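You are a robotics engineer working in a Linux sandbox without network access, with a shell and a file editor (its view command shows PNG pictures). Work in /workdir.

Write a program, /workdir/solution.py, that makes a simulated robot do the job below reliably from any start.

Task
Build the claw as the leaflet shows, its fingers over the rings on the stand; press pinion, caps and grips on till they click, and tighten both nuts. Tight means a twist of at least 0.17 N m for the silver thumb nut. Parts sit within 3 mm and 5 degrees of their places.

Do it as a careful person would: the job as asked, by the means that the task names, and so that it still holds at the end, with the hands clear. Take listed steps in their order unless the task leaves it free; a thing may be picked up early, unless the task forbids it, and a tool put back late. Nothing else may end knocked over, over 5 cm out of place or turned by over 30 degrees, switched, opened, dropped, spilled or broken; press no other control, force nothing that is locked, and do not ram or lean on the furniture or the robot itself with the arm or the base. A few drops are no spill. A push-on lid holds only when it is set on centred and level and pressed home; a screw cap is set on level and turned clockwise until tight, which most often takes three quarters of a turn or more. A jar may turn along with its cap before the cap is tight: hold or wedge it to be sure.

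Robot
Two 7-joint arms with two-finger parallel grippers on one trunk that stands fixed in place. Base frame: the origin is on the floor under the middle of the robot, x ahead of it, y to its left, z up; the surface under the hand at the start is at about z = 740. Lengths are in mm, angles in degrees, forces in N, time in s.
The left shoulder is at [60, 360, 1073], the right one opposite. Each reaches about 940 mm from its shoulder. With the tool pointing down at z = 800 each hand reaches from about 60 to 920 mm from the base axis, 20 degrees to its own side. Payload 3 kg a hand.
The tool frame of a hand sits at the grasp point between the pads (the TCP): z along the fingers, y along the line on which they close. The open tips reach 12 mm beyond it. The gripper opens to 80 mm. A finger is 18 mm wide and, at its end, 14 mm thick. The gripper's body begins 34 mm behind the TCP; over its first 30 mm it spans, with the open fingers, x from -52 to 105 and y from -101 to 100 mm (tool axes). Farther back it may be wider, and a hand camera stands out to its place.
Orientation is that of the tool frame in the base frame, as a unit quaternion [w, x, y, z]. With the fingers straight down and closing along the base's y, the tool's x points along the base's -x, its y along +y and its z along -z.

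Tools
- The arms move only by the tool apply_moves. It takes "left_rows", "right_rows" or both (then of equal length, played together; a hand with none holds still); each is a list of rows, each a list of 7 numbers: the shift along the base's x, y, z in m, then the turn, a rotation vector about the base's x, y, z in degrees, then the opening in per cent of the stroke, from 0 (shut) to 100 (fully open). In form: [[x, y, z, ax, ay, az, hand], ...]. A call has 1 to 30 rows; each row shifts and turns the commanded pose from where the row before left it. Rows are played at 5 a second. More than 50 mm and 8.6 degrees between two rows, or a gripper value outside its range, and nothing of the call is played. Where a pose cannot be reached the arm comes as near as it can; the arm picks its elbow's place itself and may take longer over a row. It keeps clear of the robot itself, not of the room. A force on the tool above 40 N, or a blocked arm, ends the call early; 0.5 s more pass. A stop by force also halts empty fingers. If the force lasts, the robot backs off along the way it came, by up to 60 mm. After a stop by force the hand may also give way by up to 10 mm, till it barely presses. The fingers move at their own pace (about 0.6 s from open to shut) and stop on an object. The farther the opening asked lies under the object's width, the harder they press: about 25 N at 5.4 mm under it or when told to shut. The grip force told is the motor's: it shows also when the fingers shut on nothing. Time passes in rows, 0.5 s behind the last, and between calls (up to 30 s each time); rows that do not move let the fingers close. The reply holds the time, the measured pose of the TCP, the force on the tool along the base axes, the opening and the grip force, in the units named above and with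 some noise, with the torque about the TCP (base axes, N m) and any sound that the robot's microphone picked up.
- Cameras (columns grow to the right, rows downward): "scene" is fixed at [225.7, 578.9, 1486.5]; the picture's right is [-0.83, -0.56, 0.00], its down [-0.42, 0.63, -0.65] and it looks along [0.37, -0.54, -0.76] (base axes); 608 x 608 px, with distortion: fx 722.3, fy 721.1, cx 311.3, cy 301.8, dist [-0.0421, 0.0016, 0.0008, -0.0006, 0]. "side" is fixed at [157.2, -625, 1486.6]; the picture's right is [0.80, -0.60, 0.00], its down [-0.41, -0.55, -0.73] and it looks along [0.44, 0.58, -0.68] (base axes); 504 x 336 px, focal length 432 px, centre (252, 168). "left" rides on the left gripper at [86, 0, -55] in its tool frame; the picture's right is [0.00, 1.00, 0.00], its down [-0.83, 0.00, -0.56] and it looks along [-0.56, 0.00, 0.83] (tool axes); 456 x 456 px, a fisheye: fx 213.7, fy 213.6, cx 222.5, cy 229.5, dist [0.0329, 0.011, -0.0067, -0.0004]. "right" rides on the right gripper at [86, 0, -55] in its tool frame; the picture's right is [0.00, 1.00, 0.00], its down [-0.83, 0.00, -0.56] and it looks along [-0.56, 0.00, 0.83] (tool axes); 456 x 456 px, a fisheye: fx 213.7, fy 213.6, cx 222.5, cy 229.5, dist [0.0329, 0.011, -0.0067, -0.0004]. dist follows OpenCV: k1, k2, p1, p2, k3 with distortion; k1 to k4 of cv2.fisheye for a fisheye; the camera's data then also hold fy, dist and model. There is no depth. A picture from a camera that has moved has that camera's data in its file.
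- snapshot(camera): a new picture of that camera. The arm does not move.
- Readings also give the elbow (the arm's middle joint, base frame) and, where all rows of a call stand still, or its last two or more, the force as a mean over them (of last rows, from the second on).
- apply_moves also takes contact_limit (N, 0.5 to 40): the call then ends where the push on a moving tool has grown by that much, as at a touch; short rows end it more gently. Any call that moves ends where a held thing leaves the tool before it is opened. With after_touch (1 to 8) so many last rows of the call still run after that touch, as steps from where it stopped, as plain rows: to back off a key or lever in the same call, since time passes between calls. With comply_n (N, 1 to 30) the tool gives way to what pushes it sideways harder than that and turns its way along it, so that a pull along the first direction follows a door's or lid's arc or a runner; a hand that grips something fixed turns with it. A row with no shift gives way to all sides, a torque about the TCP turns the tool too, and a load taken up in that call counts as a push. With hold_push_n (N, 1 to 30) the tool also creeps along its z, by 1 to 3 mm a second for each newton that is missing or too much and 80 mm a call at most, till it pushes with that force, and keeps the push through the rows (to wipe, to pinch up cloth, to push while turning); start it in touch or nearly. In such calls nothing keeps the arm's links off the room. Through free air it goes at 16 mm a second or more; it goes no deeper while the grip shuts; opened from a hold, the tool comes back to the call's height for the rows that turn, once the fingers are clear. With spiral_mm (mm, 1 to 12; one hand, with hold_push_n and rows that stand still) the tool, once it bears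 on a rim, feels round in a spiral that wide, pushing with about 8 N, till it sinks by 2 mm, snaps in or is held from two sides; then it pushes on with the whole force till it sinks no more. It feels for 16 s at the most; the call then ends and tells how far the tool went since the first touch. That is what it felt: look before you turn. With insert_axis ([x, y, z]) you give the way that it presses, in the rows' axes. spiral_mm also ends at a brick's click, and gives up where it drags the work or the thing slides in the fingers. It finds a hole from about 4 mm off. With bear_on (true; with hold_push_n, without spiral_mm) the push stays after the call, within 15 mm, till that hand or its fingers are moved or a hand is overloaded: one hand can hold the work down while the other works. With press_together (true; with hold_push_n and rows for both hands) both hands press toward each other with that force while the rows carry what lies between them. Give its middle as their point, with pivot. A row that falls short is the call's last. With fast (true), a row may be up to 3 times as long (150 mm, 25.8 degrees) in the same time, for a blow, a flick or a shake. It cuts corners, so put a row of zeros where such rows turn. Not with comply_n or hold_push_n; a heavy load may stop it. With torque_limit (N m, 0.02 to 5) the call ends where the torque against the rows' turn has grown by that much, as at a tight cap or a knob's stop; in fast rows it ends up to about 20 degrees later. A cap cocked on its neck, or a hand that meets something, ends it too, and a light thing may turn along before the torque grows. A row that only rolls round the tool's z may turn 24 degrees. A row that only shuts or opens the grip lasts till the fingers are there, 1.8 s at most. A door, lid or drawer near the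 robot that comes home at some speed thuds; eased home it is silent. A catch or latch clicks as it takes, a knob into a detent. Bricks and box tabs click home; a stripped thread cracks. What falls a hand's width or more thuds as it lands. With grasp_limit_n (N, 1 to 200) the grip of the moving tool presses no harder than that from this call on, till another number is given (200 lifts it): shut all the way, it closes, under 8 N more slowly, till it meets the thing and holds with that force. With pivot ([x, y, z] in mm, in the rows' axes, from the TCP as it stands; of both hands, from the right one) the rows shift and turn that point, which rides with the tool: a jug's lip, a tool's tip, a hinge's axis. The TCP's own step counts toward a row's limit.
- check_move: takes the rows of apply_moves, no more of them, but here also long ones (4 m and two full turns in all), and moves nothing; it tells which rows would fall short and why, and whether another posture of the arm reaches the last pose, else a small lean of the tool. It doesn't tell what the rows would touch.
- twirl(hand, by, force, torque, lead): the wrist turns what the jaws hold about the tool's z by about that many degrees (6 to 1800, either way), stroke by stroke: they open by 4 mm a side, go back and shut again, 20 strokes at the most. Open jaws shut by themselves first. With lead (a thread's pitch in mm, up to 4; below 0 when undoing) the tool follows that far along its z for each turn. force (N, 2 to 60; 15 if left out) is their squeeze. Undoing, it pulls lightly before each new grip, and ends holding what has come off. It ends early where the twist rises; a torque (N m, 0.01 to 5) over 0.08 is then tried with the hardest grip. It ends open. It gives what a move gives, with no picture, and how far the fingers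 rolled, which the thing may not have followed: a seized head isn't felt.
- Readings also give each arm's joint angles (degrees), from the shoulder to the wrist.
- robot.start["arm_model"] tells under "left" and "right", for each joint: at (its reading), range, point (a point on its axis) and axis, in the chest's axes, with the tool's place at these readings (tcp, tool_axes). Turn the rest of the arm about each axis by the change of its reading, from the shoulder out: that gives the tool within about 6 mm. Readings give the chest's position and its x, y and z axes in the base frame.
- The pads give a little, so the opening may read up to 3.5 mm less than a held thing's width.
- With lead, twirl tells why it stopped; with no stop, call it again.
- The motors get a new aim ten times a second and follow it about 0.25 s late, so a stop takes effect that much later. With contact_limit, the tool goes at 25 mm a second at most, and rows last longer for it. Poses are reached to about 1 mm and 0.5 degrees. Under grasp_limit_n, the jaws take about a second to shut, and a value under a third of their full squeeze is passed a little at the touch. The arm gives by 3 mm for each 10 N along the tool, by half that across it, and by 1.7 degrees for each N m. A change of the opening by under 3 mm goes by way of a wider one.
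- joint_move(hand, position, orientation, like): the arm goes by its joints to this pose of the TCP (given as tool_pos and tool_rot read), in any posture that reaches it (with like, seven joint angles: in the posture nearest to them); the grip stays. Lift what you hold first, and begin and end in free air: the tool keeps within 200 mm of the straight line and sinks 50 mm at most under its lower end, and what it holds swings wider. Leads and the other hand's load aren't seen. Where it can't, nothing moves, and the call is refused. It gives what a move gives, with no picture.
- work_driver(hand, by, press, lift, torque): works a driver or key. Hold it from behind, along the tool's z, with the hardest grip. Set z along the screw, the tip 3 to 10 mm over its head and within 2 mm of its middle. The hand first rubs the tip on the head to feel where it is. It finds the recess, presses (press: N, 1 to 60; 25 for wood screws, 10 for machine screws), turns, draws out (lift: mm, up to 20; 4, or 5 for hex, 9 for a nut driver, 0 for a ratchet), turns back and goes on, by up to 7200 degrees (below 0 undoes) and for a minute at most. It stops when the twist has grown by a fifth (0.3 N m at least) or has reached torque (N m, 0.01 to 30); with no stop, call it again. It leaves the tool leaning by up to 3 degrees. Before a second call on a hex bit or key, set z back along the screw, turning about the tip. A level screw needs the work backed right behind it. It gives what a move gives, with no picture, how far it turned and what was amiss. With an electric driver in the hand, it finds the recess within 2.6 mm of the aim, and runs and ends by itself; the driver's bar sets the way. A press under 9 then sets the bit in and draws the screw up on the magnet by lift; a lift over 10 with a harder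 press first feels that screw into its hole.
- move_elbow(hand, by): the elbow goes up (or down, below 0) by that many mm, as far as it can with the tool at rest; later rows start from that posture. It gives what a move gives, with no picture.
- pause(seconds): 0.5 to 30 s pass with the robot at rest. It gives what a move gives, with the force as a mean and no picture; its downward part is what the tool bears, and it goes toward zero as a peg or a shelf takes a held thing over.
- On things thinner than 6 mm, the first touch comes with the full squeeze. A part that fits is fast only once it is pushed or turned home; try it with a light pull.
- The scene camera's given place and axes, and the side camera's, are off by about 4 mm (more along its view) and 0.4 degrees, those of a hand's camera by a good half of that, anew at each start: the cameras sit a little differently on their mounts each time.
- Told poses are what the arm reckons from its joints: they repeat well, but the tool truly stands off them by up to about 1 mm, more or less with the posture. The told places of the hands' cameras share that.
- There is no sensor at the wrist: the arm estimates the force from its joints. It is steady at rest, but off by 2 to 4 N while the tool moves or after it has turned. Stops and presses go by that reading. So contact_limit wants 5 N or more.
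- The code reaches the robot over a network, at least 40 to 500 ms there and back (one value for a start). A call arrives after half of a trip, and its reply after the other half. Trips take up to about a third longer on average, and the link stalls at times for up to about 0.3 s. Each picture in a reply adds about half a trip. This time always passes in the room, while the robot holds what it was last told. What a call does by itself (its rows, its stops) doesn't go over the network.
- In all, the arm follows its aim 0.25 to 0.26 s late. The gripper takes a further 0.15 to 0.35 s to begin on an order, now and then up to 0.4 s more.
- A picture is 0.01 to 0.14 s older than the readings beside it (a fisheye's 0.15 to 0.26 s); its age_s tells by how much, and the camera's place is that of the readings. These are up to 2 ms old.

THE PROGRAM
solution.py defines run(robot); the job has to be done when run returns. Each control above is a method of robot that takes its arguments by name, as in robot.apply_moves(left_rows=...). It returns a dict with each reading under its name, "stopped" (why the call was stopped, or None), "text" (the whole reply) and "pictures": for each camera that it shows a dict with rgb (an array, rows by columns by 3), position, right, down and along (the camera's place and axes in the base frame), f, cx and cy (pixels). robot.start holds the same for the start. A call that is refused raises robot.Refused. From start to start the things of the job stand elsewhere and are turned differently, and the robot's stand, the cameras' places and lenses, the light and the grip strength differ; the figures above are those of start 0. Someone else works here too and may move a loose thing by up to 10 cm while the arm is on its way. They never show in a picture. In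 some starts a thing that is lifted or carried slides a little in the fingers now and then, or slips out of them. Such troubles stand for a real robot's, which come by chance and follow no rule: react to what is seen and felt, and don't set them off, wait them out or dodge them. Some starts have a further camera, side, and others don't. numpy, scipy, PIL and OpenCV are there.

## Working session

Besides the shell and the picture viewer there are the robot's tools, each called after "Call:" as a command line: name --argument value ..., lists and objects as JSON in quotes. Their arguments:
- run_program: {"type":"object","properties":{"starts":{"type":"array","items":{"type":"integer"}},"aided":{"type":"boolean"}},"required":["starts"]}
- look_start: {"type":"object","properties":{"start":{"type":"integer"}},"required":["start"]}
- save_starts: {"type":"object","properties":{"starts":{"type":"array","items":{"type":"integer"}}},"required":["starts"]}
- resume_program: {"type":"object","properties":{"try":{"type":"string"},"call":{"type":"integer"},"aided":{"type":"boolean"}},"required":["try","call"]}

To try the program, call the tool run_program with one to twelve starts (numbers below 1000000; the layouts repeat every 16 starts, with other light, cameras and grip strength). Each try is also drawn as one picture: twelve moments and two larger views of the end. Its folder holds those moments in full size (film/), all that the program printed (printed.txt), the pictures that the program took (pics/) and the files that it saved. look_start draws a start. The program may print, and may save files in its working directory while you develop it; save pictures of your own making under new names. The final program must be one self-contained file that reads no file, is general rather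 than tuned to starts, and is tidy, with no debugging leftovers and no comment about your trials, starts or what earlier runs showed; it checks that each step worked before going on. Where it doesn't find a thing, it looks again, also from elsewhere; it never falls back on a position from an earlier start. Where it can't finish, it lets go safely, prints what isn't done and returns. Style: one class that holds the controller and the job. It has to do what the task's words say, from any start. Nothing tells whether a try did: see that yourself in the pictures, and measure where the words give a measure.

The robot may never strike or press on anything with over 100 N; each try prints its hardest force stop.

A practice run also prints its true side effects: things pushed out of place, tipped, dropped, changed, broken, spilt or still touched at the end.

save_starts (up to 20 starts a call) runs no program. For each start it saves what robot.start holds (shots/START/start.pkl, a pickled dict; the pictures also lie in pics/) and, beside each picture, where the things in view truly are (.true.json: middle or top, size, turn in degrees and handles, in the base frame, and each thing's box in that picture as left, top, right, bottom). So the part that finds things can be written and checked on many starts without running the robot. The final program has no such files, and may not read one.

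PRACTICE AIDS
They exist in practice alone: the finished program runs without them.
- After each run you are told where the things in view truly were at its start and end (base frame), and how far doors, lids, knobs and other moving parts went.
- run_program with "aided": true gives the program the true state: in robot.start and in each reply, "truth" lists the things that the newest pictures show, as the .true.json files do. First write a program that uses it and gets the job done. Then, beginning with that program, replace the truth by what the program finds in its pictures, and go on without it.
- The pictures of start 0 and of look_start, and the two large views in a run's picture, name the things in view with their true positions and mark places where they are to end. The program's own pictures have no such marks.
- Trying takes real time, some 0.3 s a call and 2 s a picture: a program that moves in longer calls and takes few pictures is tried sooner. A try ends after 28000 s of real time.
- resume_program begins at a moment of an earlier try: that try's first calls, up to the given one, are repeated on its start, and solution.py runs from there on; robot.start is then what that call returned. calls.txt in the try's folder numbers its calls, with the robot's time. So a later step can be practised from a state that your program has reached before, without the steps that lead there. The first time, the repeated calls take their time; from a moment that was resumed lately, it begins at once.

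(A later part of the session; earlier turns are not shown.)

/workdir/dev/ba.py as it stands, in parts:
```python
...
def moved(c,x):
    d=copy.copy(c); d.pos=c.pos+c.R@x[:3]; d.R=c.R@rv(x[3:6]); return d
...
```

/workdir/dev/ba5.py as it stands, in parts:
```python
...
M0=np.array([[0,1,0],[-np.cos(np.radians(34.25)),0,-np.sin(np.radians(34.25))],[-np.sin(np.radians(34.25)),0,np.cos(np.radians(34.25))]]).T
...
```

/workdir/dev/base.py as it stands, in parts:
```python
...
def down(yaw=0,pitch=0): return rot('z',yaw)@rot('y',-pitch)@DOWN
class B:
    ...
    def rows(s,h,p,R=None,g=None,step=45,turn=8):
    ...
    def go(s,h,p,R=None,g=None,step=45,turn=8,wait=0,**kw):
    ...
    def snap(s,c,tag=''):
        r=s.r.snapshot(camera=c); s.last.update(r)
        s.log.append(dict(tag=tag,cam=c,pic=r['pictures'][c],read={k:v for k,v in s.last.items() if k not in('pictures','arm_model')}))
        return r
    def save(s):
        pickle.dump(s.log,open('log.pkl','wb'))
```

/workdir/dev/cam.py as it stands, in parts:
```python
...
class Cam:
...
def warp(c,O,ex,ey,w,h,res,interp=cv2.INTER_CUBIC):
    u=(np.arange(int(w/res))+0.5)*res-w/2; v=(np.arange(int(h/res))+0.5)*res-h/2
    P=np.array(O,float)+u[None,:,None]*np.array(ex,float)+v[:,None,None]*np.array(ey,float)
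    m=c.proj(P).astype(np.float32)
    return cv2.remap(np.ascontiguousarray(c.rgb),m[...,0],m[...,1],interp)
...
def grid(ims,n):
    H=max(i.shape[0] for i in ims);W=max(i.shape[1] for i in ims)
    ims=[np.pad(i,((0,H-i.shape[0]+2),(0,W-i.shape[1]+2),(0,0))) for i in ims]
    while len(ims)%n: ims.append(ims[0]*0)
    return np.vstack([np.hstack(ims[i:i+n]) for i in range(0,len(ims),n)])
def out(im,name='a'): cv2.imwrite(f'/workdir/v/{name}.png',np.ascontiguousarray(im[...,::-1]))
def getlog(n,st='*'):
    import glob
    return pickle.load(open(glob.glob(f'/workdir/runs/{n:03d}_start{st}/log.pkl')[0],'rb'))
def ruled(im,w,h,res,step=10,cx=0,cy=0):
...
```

View /workdir/v/a.png

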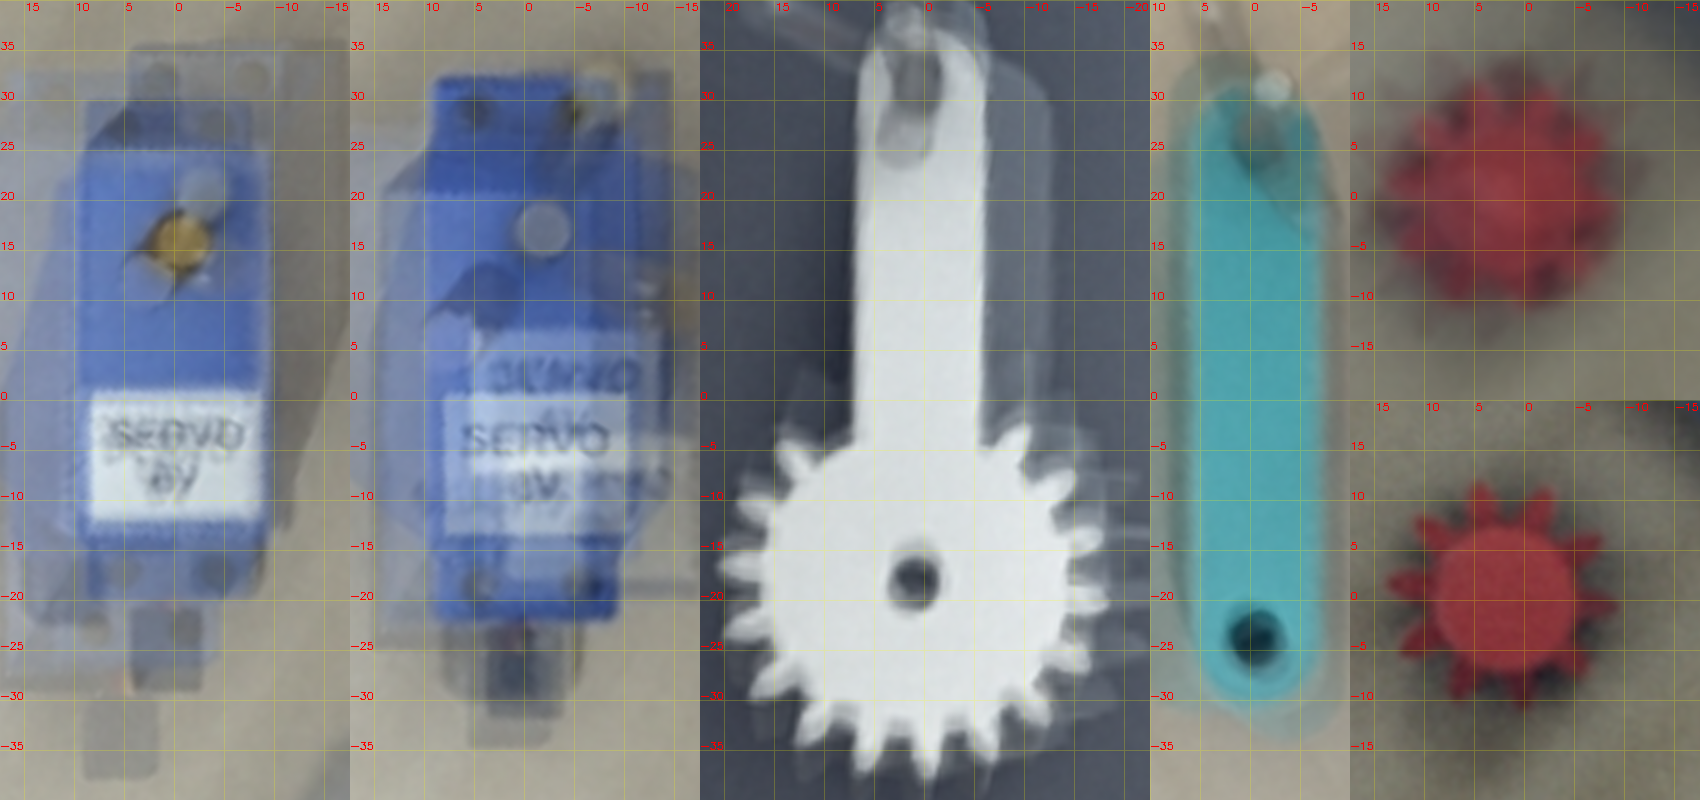

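```bash
cd /workdir/dev
cat > ba6.py <<'EOF'
from ba5 import *
MTT={(5,'left'):[-0.02,1.1,5.82,-0.03,-0.18,0.13],(5,'right'):[-1.7,-0.4,4.1,0.2,0.03,-0.09],(12,'left'):[-0.57,0.09,1.29,-0.11,0.14,0.02],(12,'right'):[1.63,-2.02,-3.76,-0.09,0.42,-0.42]}
def jawcam(l,st):
    t=Cam(l['pic']); t.pos=np.array([86,0,-55.]); t.R=M0; t=moved(t,np.array(MTT[st,l['cam']])); t.w=l['read'][l['cam']+'_gripper_width']; return t
if __name__=='__main__':
  ims=[]
  for st,h in MTT:
    cs=[jawcam(l,st) for l in getlog(4,st) if l['cam']==h and l['tag']!='jaw']
    c=cs[0]; c.rgb=np.mean([c.rgb for c in cs],0).astype(np.float32)
    for sg in (1,-1):
        im=warp(c,(9,sg*50,0),(0,-1,0),(0,0,-1),36,36,0.08); im=(255*(np.clip(im,0,255)/255)**0.7).astype(np.uint8)
        ims.append(ruled(im,36,36,0.08,5,0,sg*50))
  out(grid(ims,4))
EOF
python3 ba6.py
```

```text
ring 140.0004603101686 [19.96  8.07  9.94]
```

View /workdir/v/a.png

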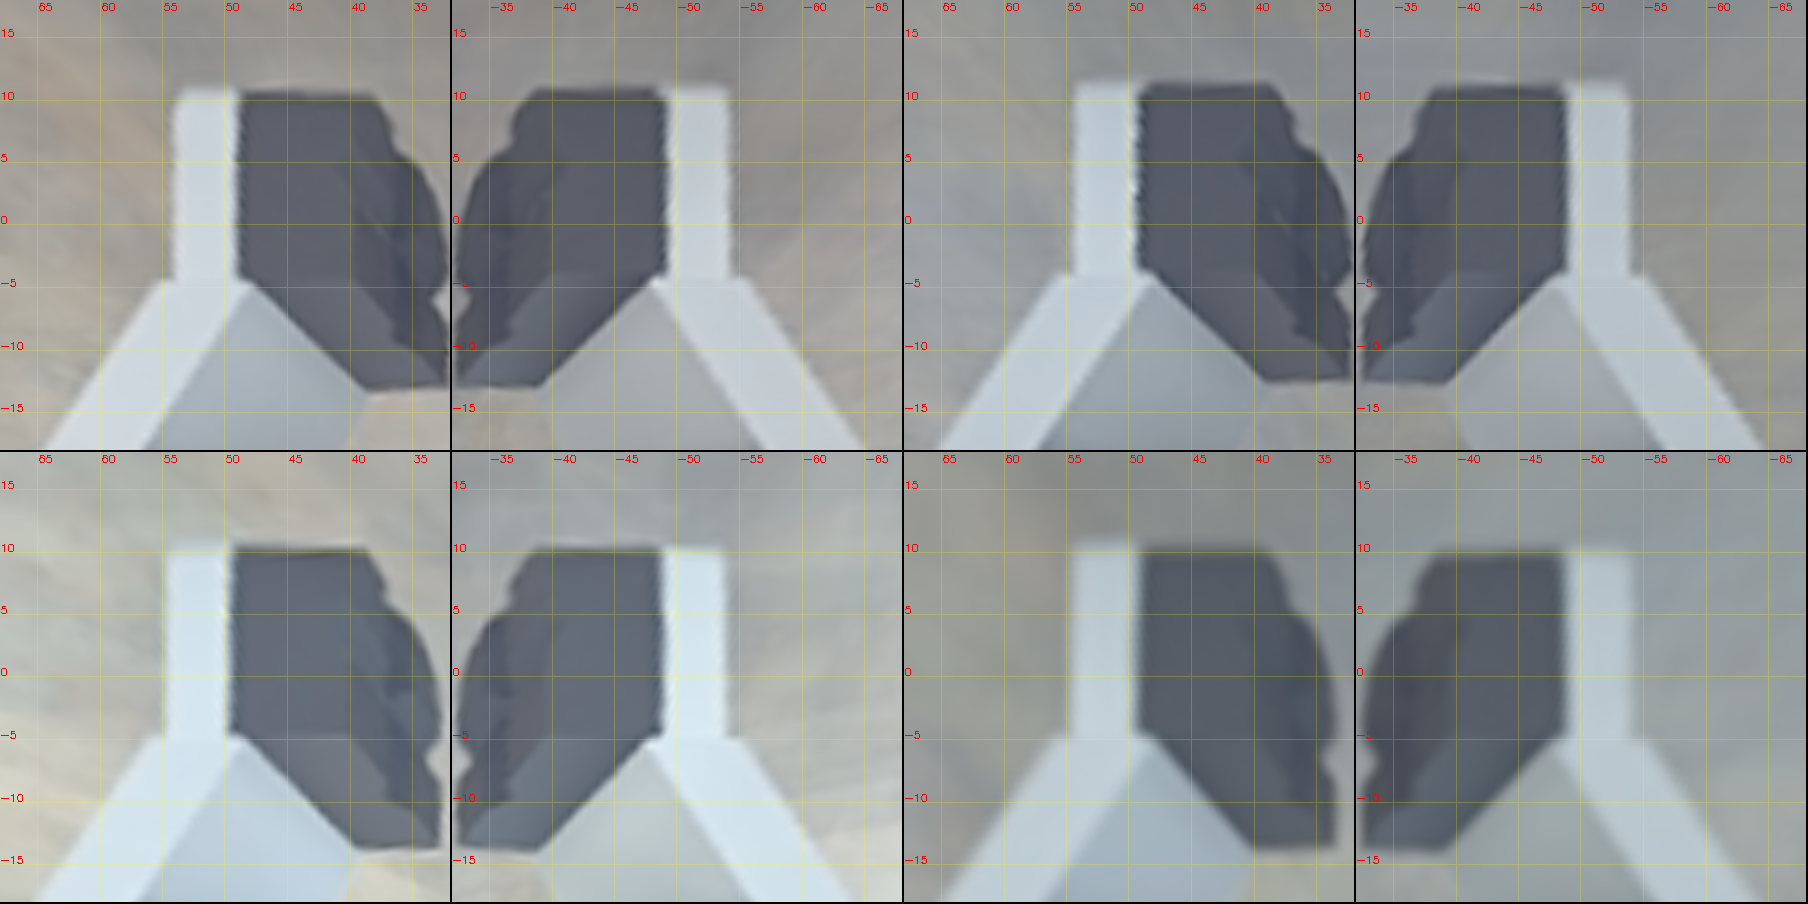

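```bash
cd /workdir
cat dev/base.py > solution.py; cat >> solution.py <<'EOF'
def extra(r): return {k:v for k,v in r.items() if not k.startswith(('left_','right_','chest')) and k not in('text','truth','pictures')}
def run(robot):
    b=B(robot); b.verbose=False; h='right'
    b.go('left',[500,450,1080],down())
    b.go(h,[400,-150,765],down(),g=0)
    for z in (753,752,751,750,749,748):
        r=b.go(h,[400,-150,z],wait=2); print(z,r['right_tool_pos'],r['right_wrist_force'],r['time'])
    b.go(h,[400,-150,765],g=30)
    r=b.go(h,[400,-150,745],step=2,contact_limit=6); print(r['right_tool_pos'],r['right_wrist_force'],extra(r))
    r=b.go(h,None,wait=2); print(r['right_tool_pos'],r['right_wrist_force'],extra(r))
    b.go(h,[400,-150,860],g=0)
    r=robot.check_move(right_rows=[[0.5,0,0,0,0,0,0],[-.2,0,0,0,0,170,0]]); print(r)
    r=robot.check_move(right_rows=[[0.1,0,0,0,0,0,0]]); print(r)
    b.go(h,[770,-34,860],down(90)); b.go(h,[770,-34,790])
    r=b.go(h,[770,-5,790],step=2,contact_limit=25); print(r['right_tool_pos'],r['right_wrist_force'],extra(r))
    b.go(h,[770,-34,790]); b.go(h,[770,-34,900])
    b.go(h,[500,-100,900],down(0),g=20); b.go('left',[500,80,880],down(-90,45)); b.snap('left')
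    b.go(h,[500,-100,900],down(90)); b.go('left',None,wait=1); b.snap('left')
    b.go(h,[500,-160,900],down(-90)); b.go('left',None,wait=1); b.snap('left')
    b.save()
EOF
```

```text
(no output)
```

Call:
run_program --starts '[5]' --aided true

```text
start 5: the program ran to its end; ended at 51 s after 28 calls; force stops 0; side effects: none; picture: runs/005_start5/film.png
truly, at the start (base frame, mm): claw body middle [673.0, 40.0, 775.0], turned -90.0 degrees; blue servo middle [475.0, -52.0, 758.0], turned 32.0 degrees; geared arm middle [640.0, 286.0, 756.0], turned -172.0 degrees; straight link middle [496.0, 112.0, 752.0], turned 13.0 degrees; left claw finger middle [809.0, 370.0, 751.0], turned -143.0 degrees; short brass spacer middle [615.0, -209.0, 749.0], turned 106.0 degrees; geared arm middle [659.0, 427.0, 752.0], turned 34.0 degrees; straight link middle [493.0, 419.0, 752.0], turned -26.0 degrees; right claw finger middle [737.0, 172.0, 755.0], turned 74.0 degrees; short brass spacer middle [520.0, -199.0, 745.0], turned 98.0 degrees; claw cover middle [722.0, -234.0, 754.0], turned -90.0 degrees; red pinion middle [863.0, -240.0, 748.0], turned -65.0 degrees; push-on cap middle [482.0, -311.0, 746.0], turned 146.0 degrees; push-on cap middle [748.0, -170.0, 750.0], turned -170.0 degrees; rubber grip middle [671.0, -316.0, 749.0], turned -58.0 degrees; silver thumb nut middle [584.0, -299.0, 748.0], turned -166.0 degrees
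truly, at the end (base frame, mm): claw body middle [673.0, 44.0, 775.0], turned -88.0 degrees; blue servo middle [475.0, -52.0, 758.0], turned 32.0 degrees; geared arm middle [640.0, 286.0, 756.0], turned -172.0 degrees; straight link middle [496.0, 112.0, 752.0], turned 13.0 degrees; left claw finger middle [809.0, 370.0, 751.0], turned -143.0 degrees; short brass spacer middle [615.0, -209.0, 749.0], turned 106.0 degrees; geared arm middle [659.0, 427.0, 752.0], turned 34.0 degrees; straight link middle [493.0, 419.0, 752.0], turned -26.0 degrees; right claw finger middle [737.0, 172.0, 755.0], turned 74.0 degrees; short brass spacer middle [520.0, -199.0, 745.0], turned 98.0 degrees; claw cover middle [722.0, -234.0, 754.0], turned -90.0 degrees; red pinion middle [863.0, -240.0, 748.0], turned -65.0 degrees; push-on cap middle [482.0, -311.0, 746.0], turned 146.0 degrees; push-on cap middle [748.0, -170.0, 750.0], turned -170.0 degrees; rubber grip middle [671.0, -316.0, 749.0], turned -58.0 degrees; silver thumb nut middle [584.0, -299.0, 748.0], turned -166.0 degrees
in reach', 'every row is in reach': '', 'truth': [{'name': 'claw body', 'centre': [673.0, 40.0, 775.0], 'size': [152.0, 242.0, 69.0], 'yaw': -90.0, 'tilt': 0, 'foot_top_z': [740.0, 809.0]}, {'name': 'blue servo', 'centre': [475.0, -52.0, 758.0], 'size': [20.0, 65.0, 36.0], 'yaw': 32.0, 'tilt': 0, 'foot_top_z': [740.0, 776.0]}, {'name': 'geared arm', 'centre': [640.0, 286.0, 756.0], 'size': [40.0, 76.0, 24.0], 'yaw': -172.0, 'tilt': 0, 'foot_top_z': [744.0, 768.0]}, {'name': 'straight link', 'centre': [496.0, 112.0, 752.0], 'size': [13.0, 63.0, 24.0], 'yaw': 13.0, 'tilt': 0, 'foot_top_z': [740.0, 764.0]}, {'name': 'left claw finger', 'centre': [809.0, 370.0, 751.0], 'size': [41.0, 113.0, 23.0], 'yaw':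 -143.0, 'tilt': 0, 'foot_top_z': [740.0, 763.0]}, {'name': 'short brass spacer', 'centre': [615.0, -209.0, 749.0], 'size': [12.0, 12.0, 10.0], 'yaw': 106.0, 'tilt': 0, 'foot_top_z': [744.0, 754.0]}, {'name': 'geared arm', 'centre': [659.0, 427.0, 752.0], 'size': [40.0, 76.0, 24.0], 'yaw': 34.0, 'tilt': 0, 'foot_top_z': [740.0, 764.0]}, {'name': 'straight link', 'centre': [493.0, 419.0, 752.0], 'size': [13.0, 63.0, 24.0], 'yaw': -26.0, 'tilt': 0, 'foot_top_z': [740.0, 764.0]}, {'name': 'right claw finger', 'centre': [737.0, 172.0, 755.0], 'size': [41.0, 113.0, 23.0], 'yaw': 74.0, 'tilt': 0, 'foot_top_z': [744.0, 767.0]}, {'name': 'short brass spacer', 'centre': [520.0, -199.0, 745.0], 'size': [12.0, 12.0, 10.0], 'yaw': 98.0, 'tilt': 0, 'foot_top_z': [740.0, 750.0]}, {'name': 'claw cover', 'centre': [722.0, -234.0, 754.0], 'size': [46.0, 112.0, 5.0], 'yaw': -90.0, 'tilt': 0, 'foot_top_z': [752.0, 757.0]}, {'name': 'red pinion', 'centre': [863.0, -240.0, 748.0], 'size': [24.0, 23.0, 16.0], 'yaw': -65.0, 'tilt': 0, 'foot_top_z': [740.0, 756.0]}, {'name': 'push-on cap', 'centre': [482.0, -311.0, 746.0], 'size': [13.0, 13.0, 12.0], 'yaw': 146.0, 'tilt': 0, 'foot_top_z': [740.0, 752.0]}, {'name': 'push-on cap', 'centre': [748.0, -170.0, 750.0], 'size': [13.0, 13.0, 12.0], 'yaw': -170.0, 'tilt': 0, 'foot_top_z': [744.0, 756.0]}, {'name': 'rubber grip', 'centre': [671.0, -316.0, 749.0], 'size': [17.0, 17.0, 19.0], 'yaw': -58.0, 'tilt': 0, 'foot_top_z': [740.0, 759.0]}, {'name': 'silver thumb nut', 'centre': [584.0, -299.0, 748.0], 'size': [24.0, 24.0, 13.0], 'yaw': -166.0, 'tilt': 19, 'foot_top_z': [737.0, 759.0]}], 'pictures': {}}
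[770.3, -7.4, 792.0] [-1.0, -5.1, 3.4] {'stopped': None, 'time': 28.3, "right joints allow a turn about the tool's z of": [190.0, -160.0]}
```

```bash
cd /workdir; cut -c1-700 runs/005_start5/printed.txt | sed "s/'truth.*//"; python3 -c "
import sys,glob; sys.path.insert(0,'dev')
from cam import *
L=getlog(5)
ims=[]
for l in L:
    c=Cam(l['pic']); p=np.array(l['read']['right_tool_pos']); ims.append(ruled(warp(c,p+[0,0,70],(-1,0,0),(0,0,-1),280,220,0.5),280,220,0.5,20,70,0))
out(grid(ims,3))
"
cat dev/base.py > solution.py; cat >> solution.py <<'EOF'
def both(b,pl,pr):
    L=b.rows('left',pl,down()); R=b.rows('right',pr,down()); n=max(len(L),len(R))
    def st(r): return [[v*len(r)/n for v in r[0][:6]]+[r[0][6]]]*n+[[0]*6+[r[0][6]]]
    b.last.update(b.r.apply_moves(left_rows=st(L),right_rows=st(R)))
def run(robot):
    b=B(robot); b.verbose=False
    for x,y in ((505,1),(645,1),(780,1),(780,-1),(645,-1),(505,-1)):
        both(b,[x,240+y*120,935],[x,-240+y*120,935]); b.snap('left','survey'); b.snap('right','survey')
    b.save()
EOF
```

```text
753 [398.9, -150.4, 753.4] [2.5, -0.5, 1.1] 6.4
752 [399.3, -150.3, 752.6] [1.1, -0.3, 0.8] 7.8
751 [399.3, -150.3, 752.6] [0.6, -0.5, 2.8] 9.1
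750 [399.3, -150.3, 752.6] [-0.9, -0.7, 5.2] 10.5
749 [399.3, -150.3, 752.6] [-1.9, -1.2, 8.0] 11.9
SHORT
748 [399.3, -150.3, 752.6] [-2.0, -2.3, 10.7] 13.2
SHORT
STOP stopped in row 6 (right hand): the force on the tool changed by as much as was asked; the commanded pose now lies on the row's line, as far along as the tool got
[400.5, -149.5, 752.7] [1.9, -0.5, 1.3] {'stopped': "stopped in row 6 (right hand): the force on the tool changed by as much as was asked; the commanded pose now lies on the row's line, as far along as the tool got", 'time': 16.7, "right joints allow a turn about the tool's z of": [140.0, -290.0], 'stopped in row 6 (right hand)': "the force on the tool changed by as much as was asked; the commanded pose now lies on the row's line, as far along as the tool got"}
[400.5, -149.5, 752.7] [1.6, 0.3, 0.1] {'stopped': None, 'time': 18.1, "right joints allow a turn about the tool's z of": [140.0, -290.0]}
{'stopped': None, 'text': 'right hand would fall short: row 1, 2 (row 1: the arm is stretched; short by 60.0 mm and 0.0 degrees; another posture of the arm reaches the last pose)', 'right hand would fall short': 'row 1, 2 (row 1: the arm is stretched; short by 60.0 mm and 0.0 degrees; another posture of the arm reaches the last pose)', 
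{'stopped': None, 'text': 'every row is in reach', 'every row is in reach': '', 
[770.3, -7.4, 792.0] [-1.0, -5.1, 3.4] {'stopped': None, 'time': 28.3, "right joints allow a turn about the tool's z of": [190.0, -160.0]}
```

View /workdir/v/a.png

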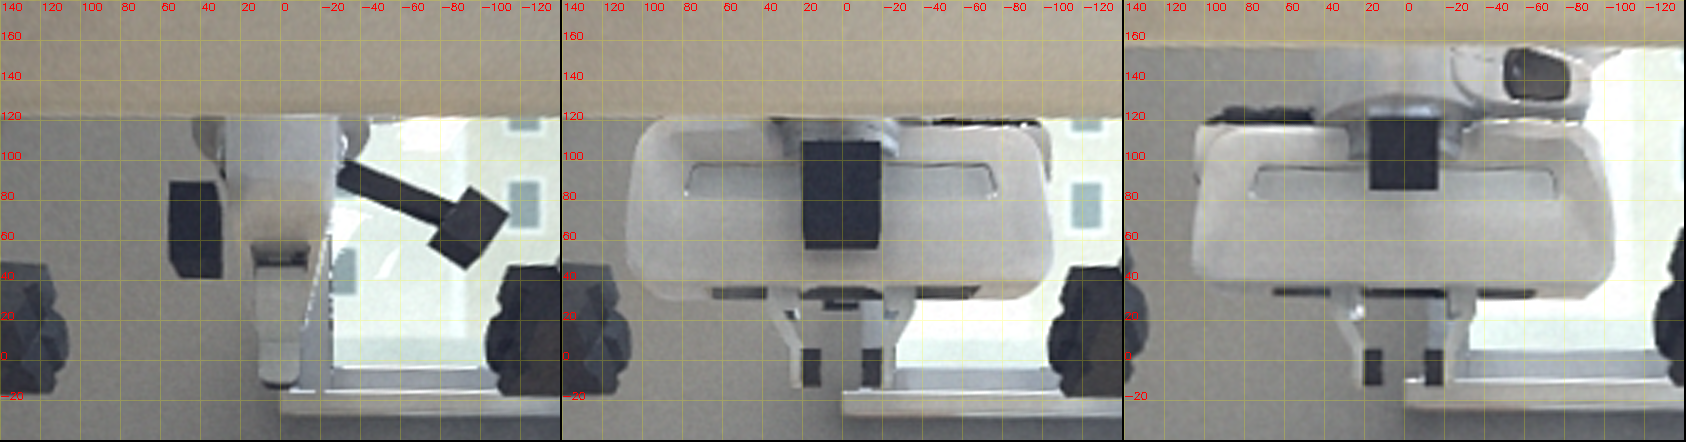

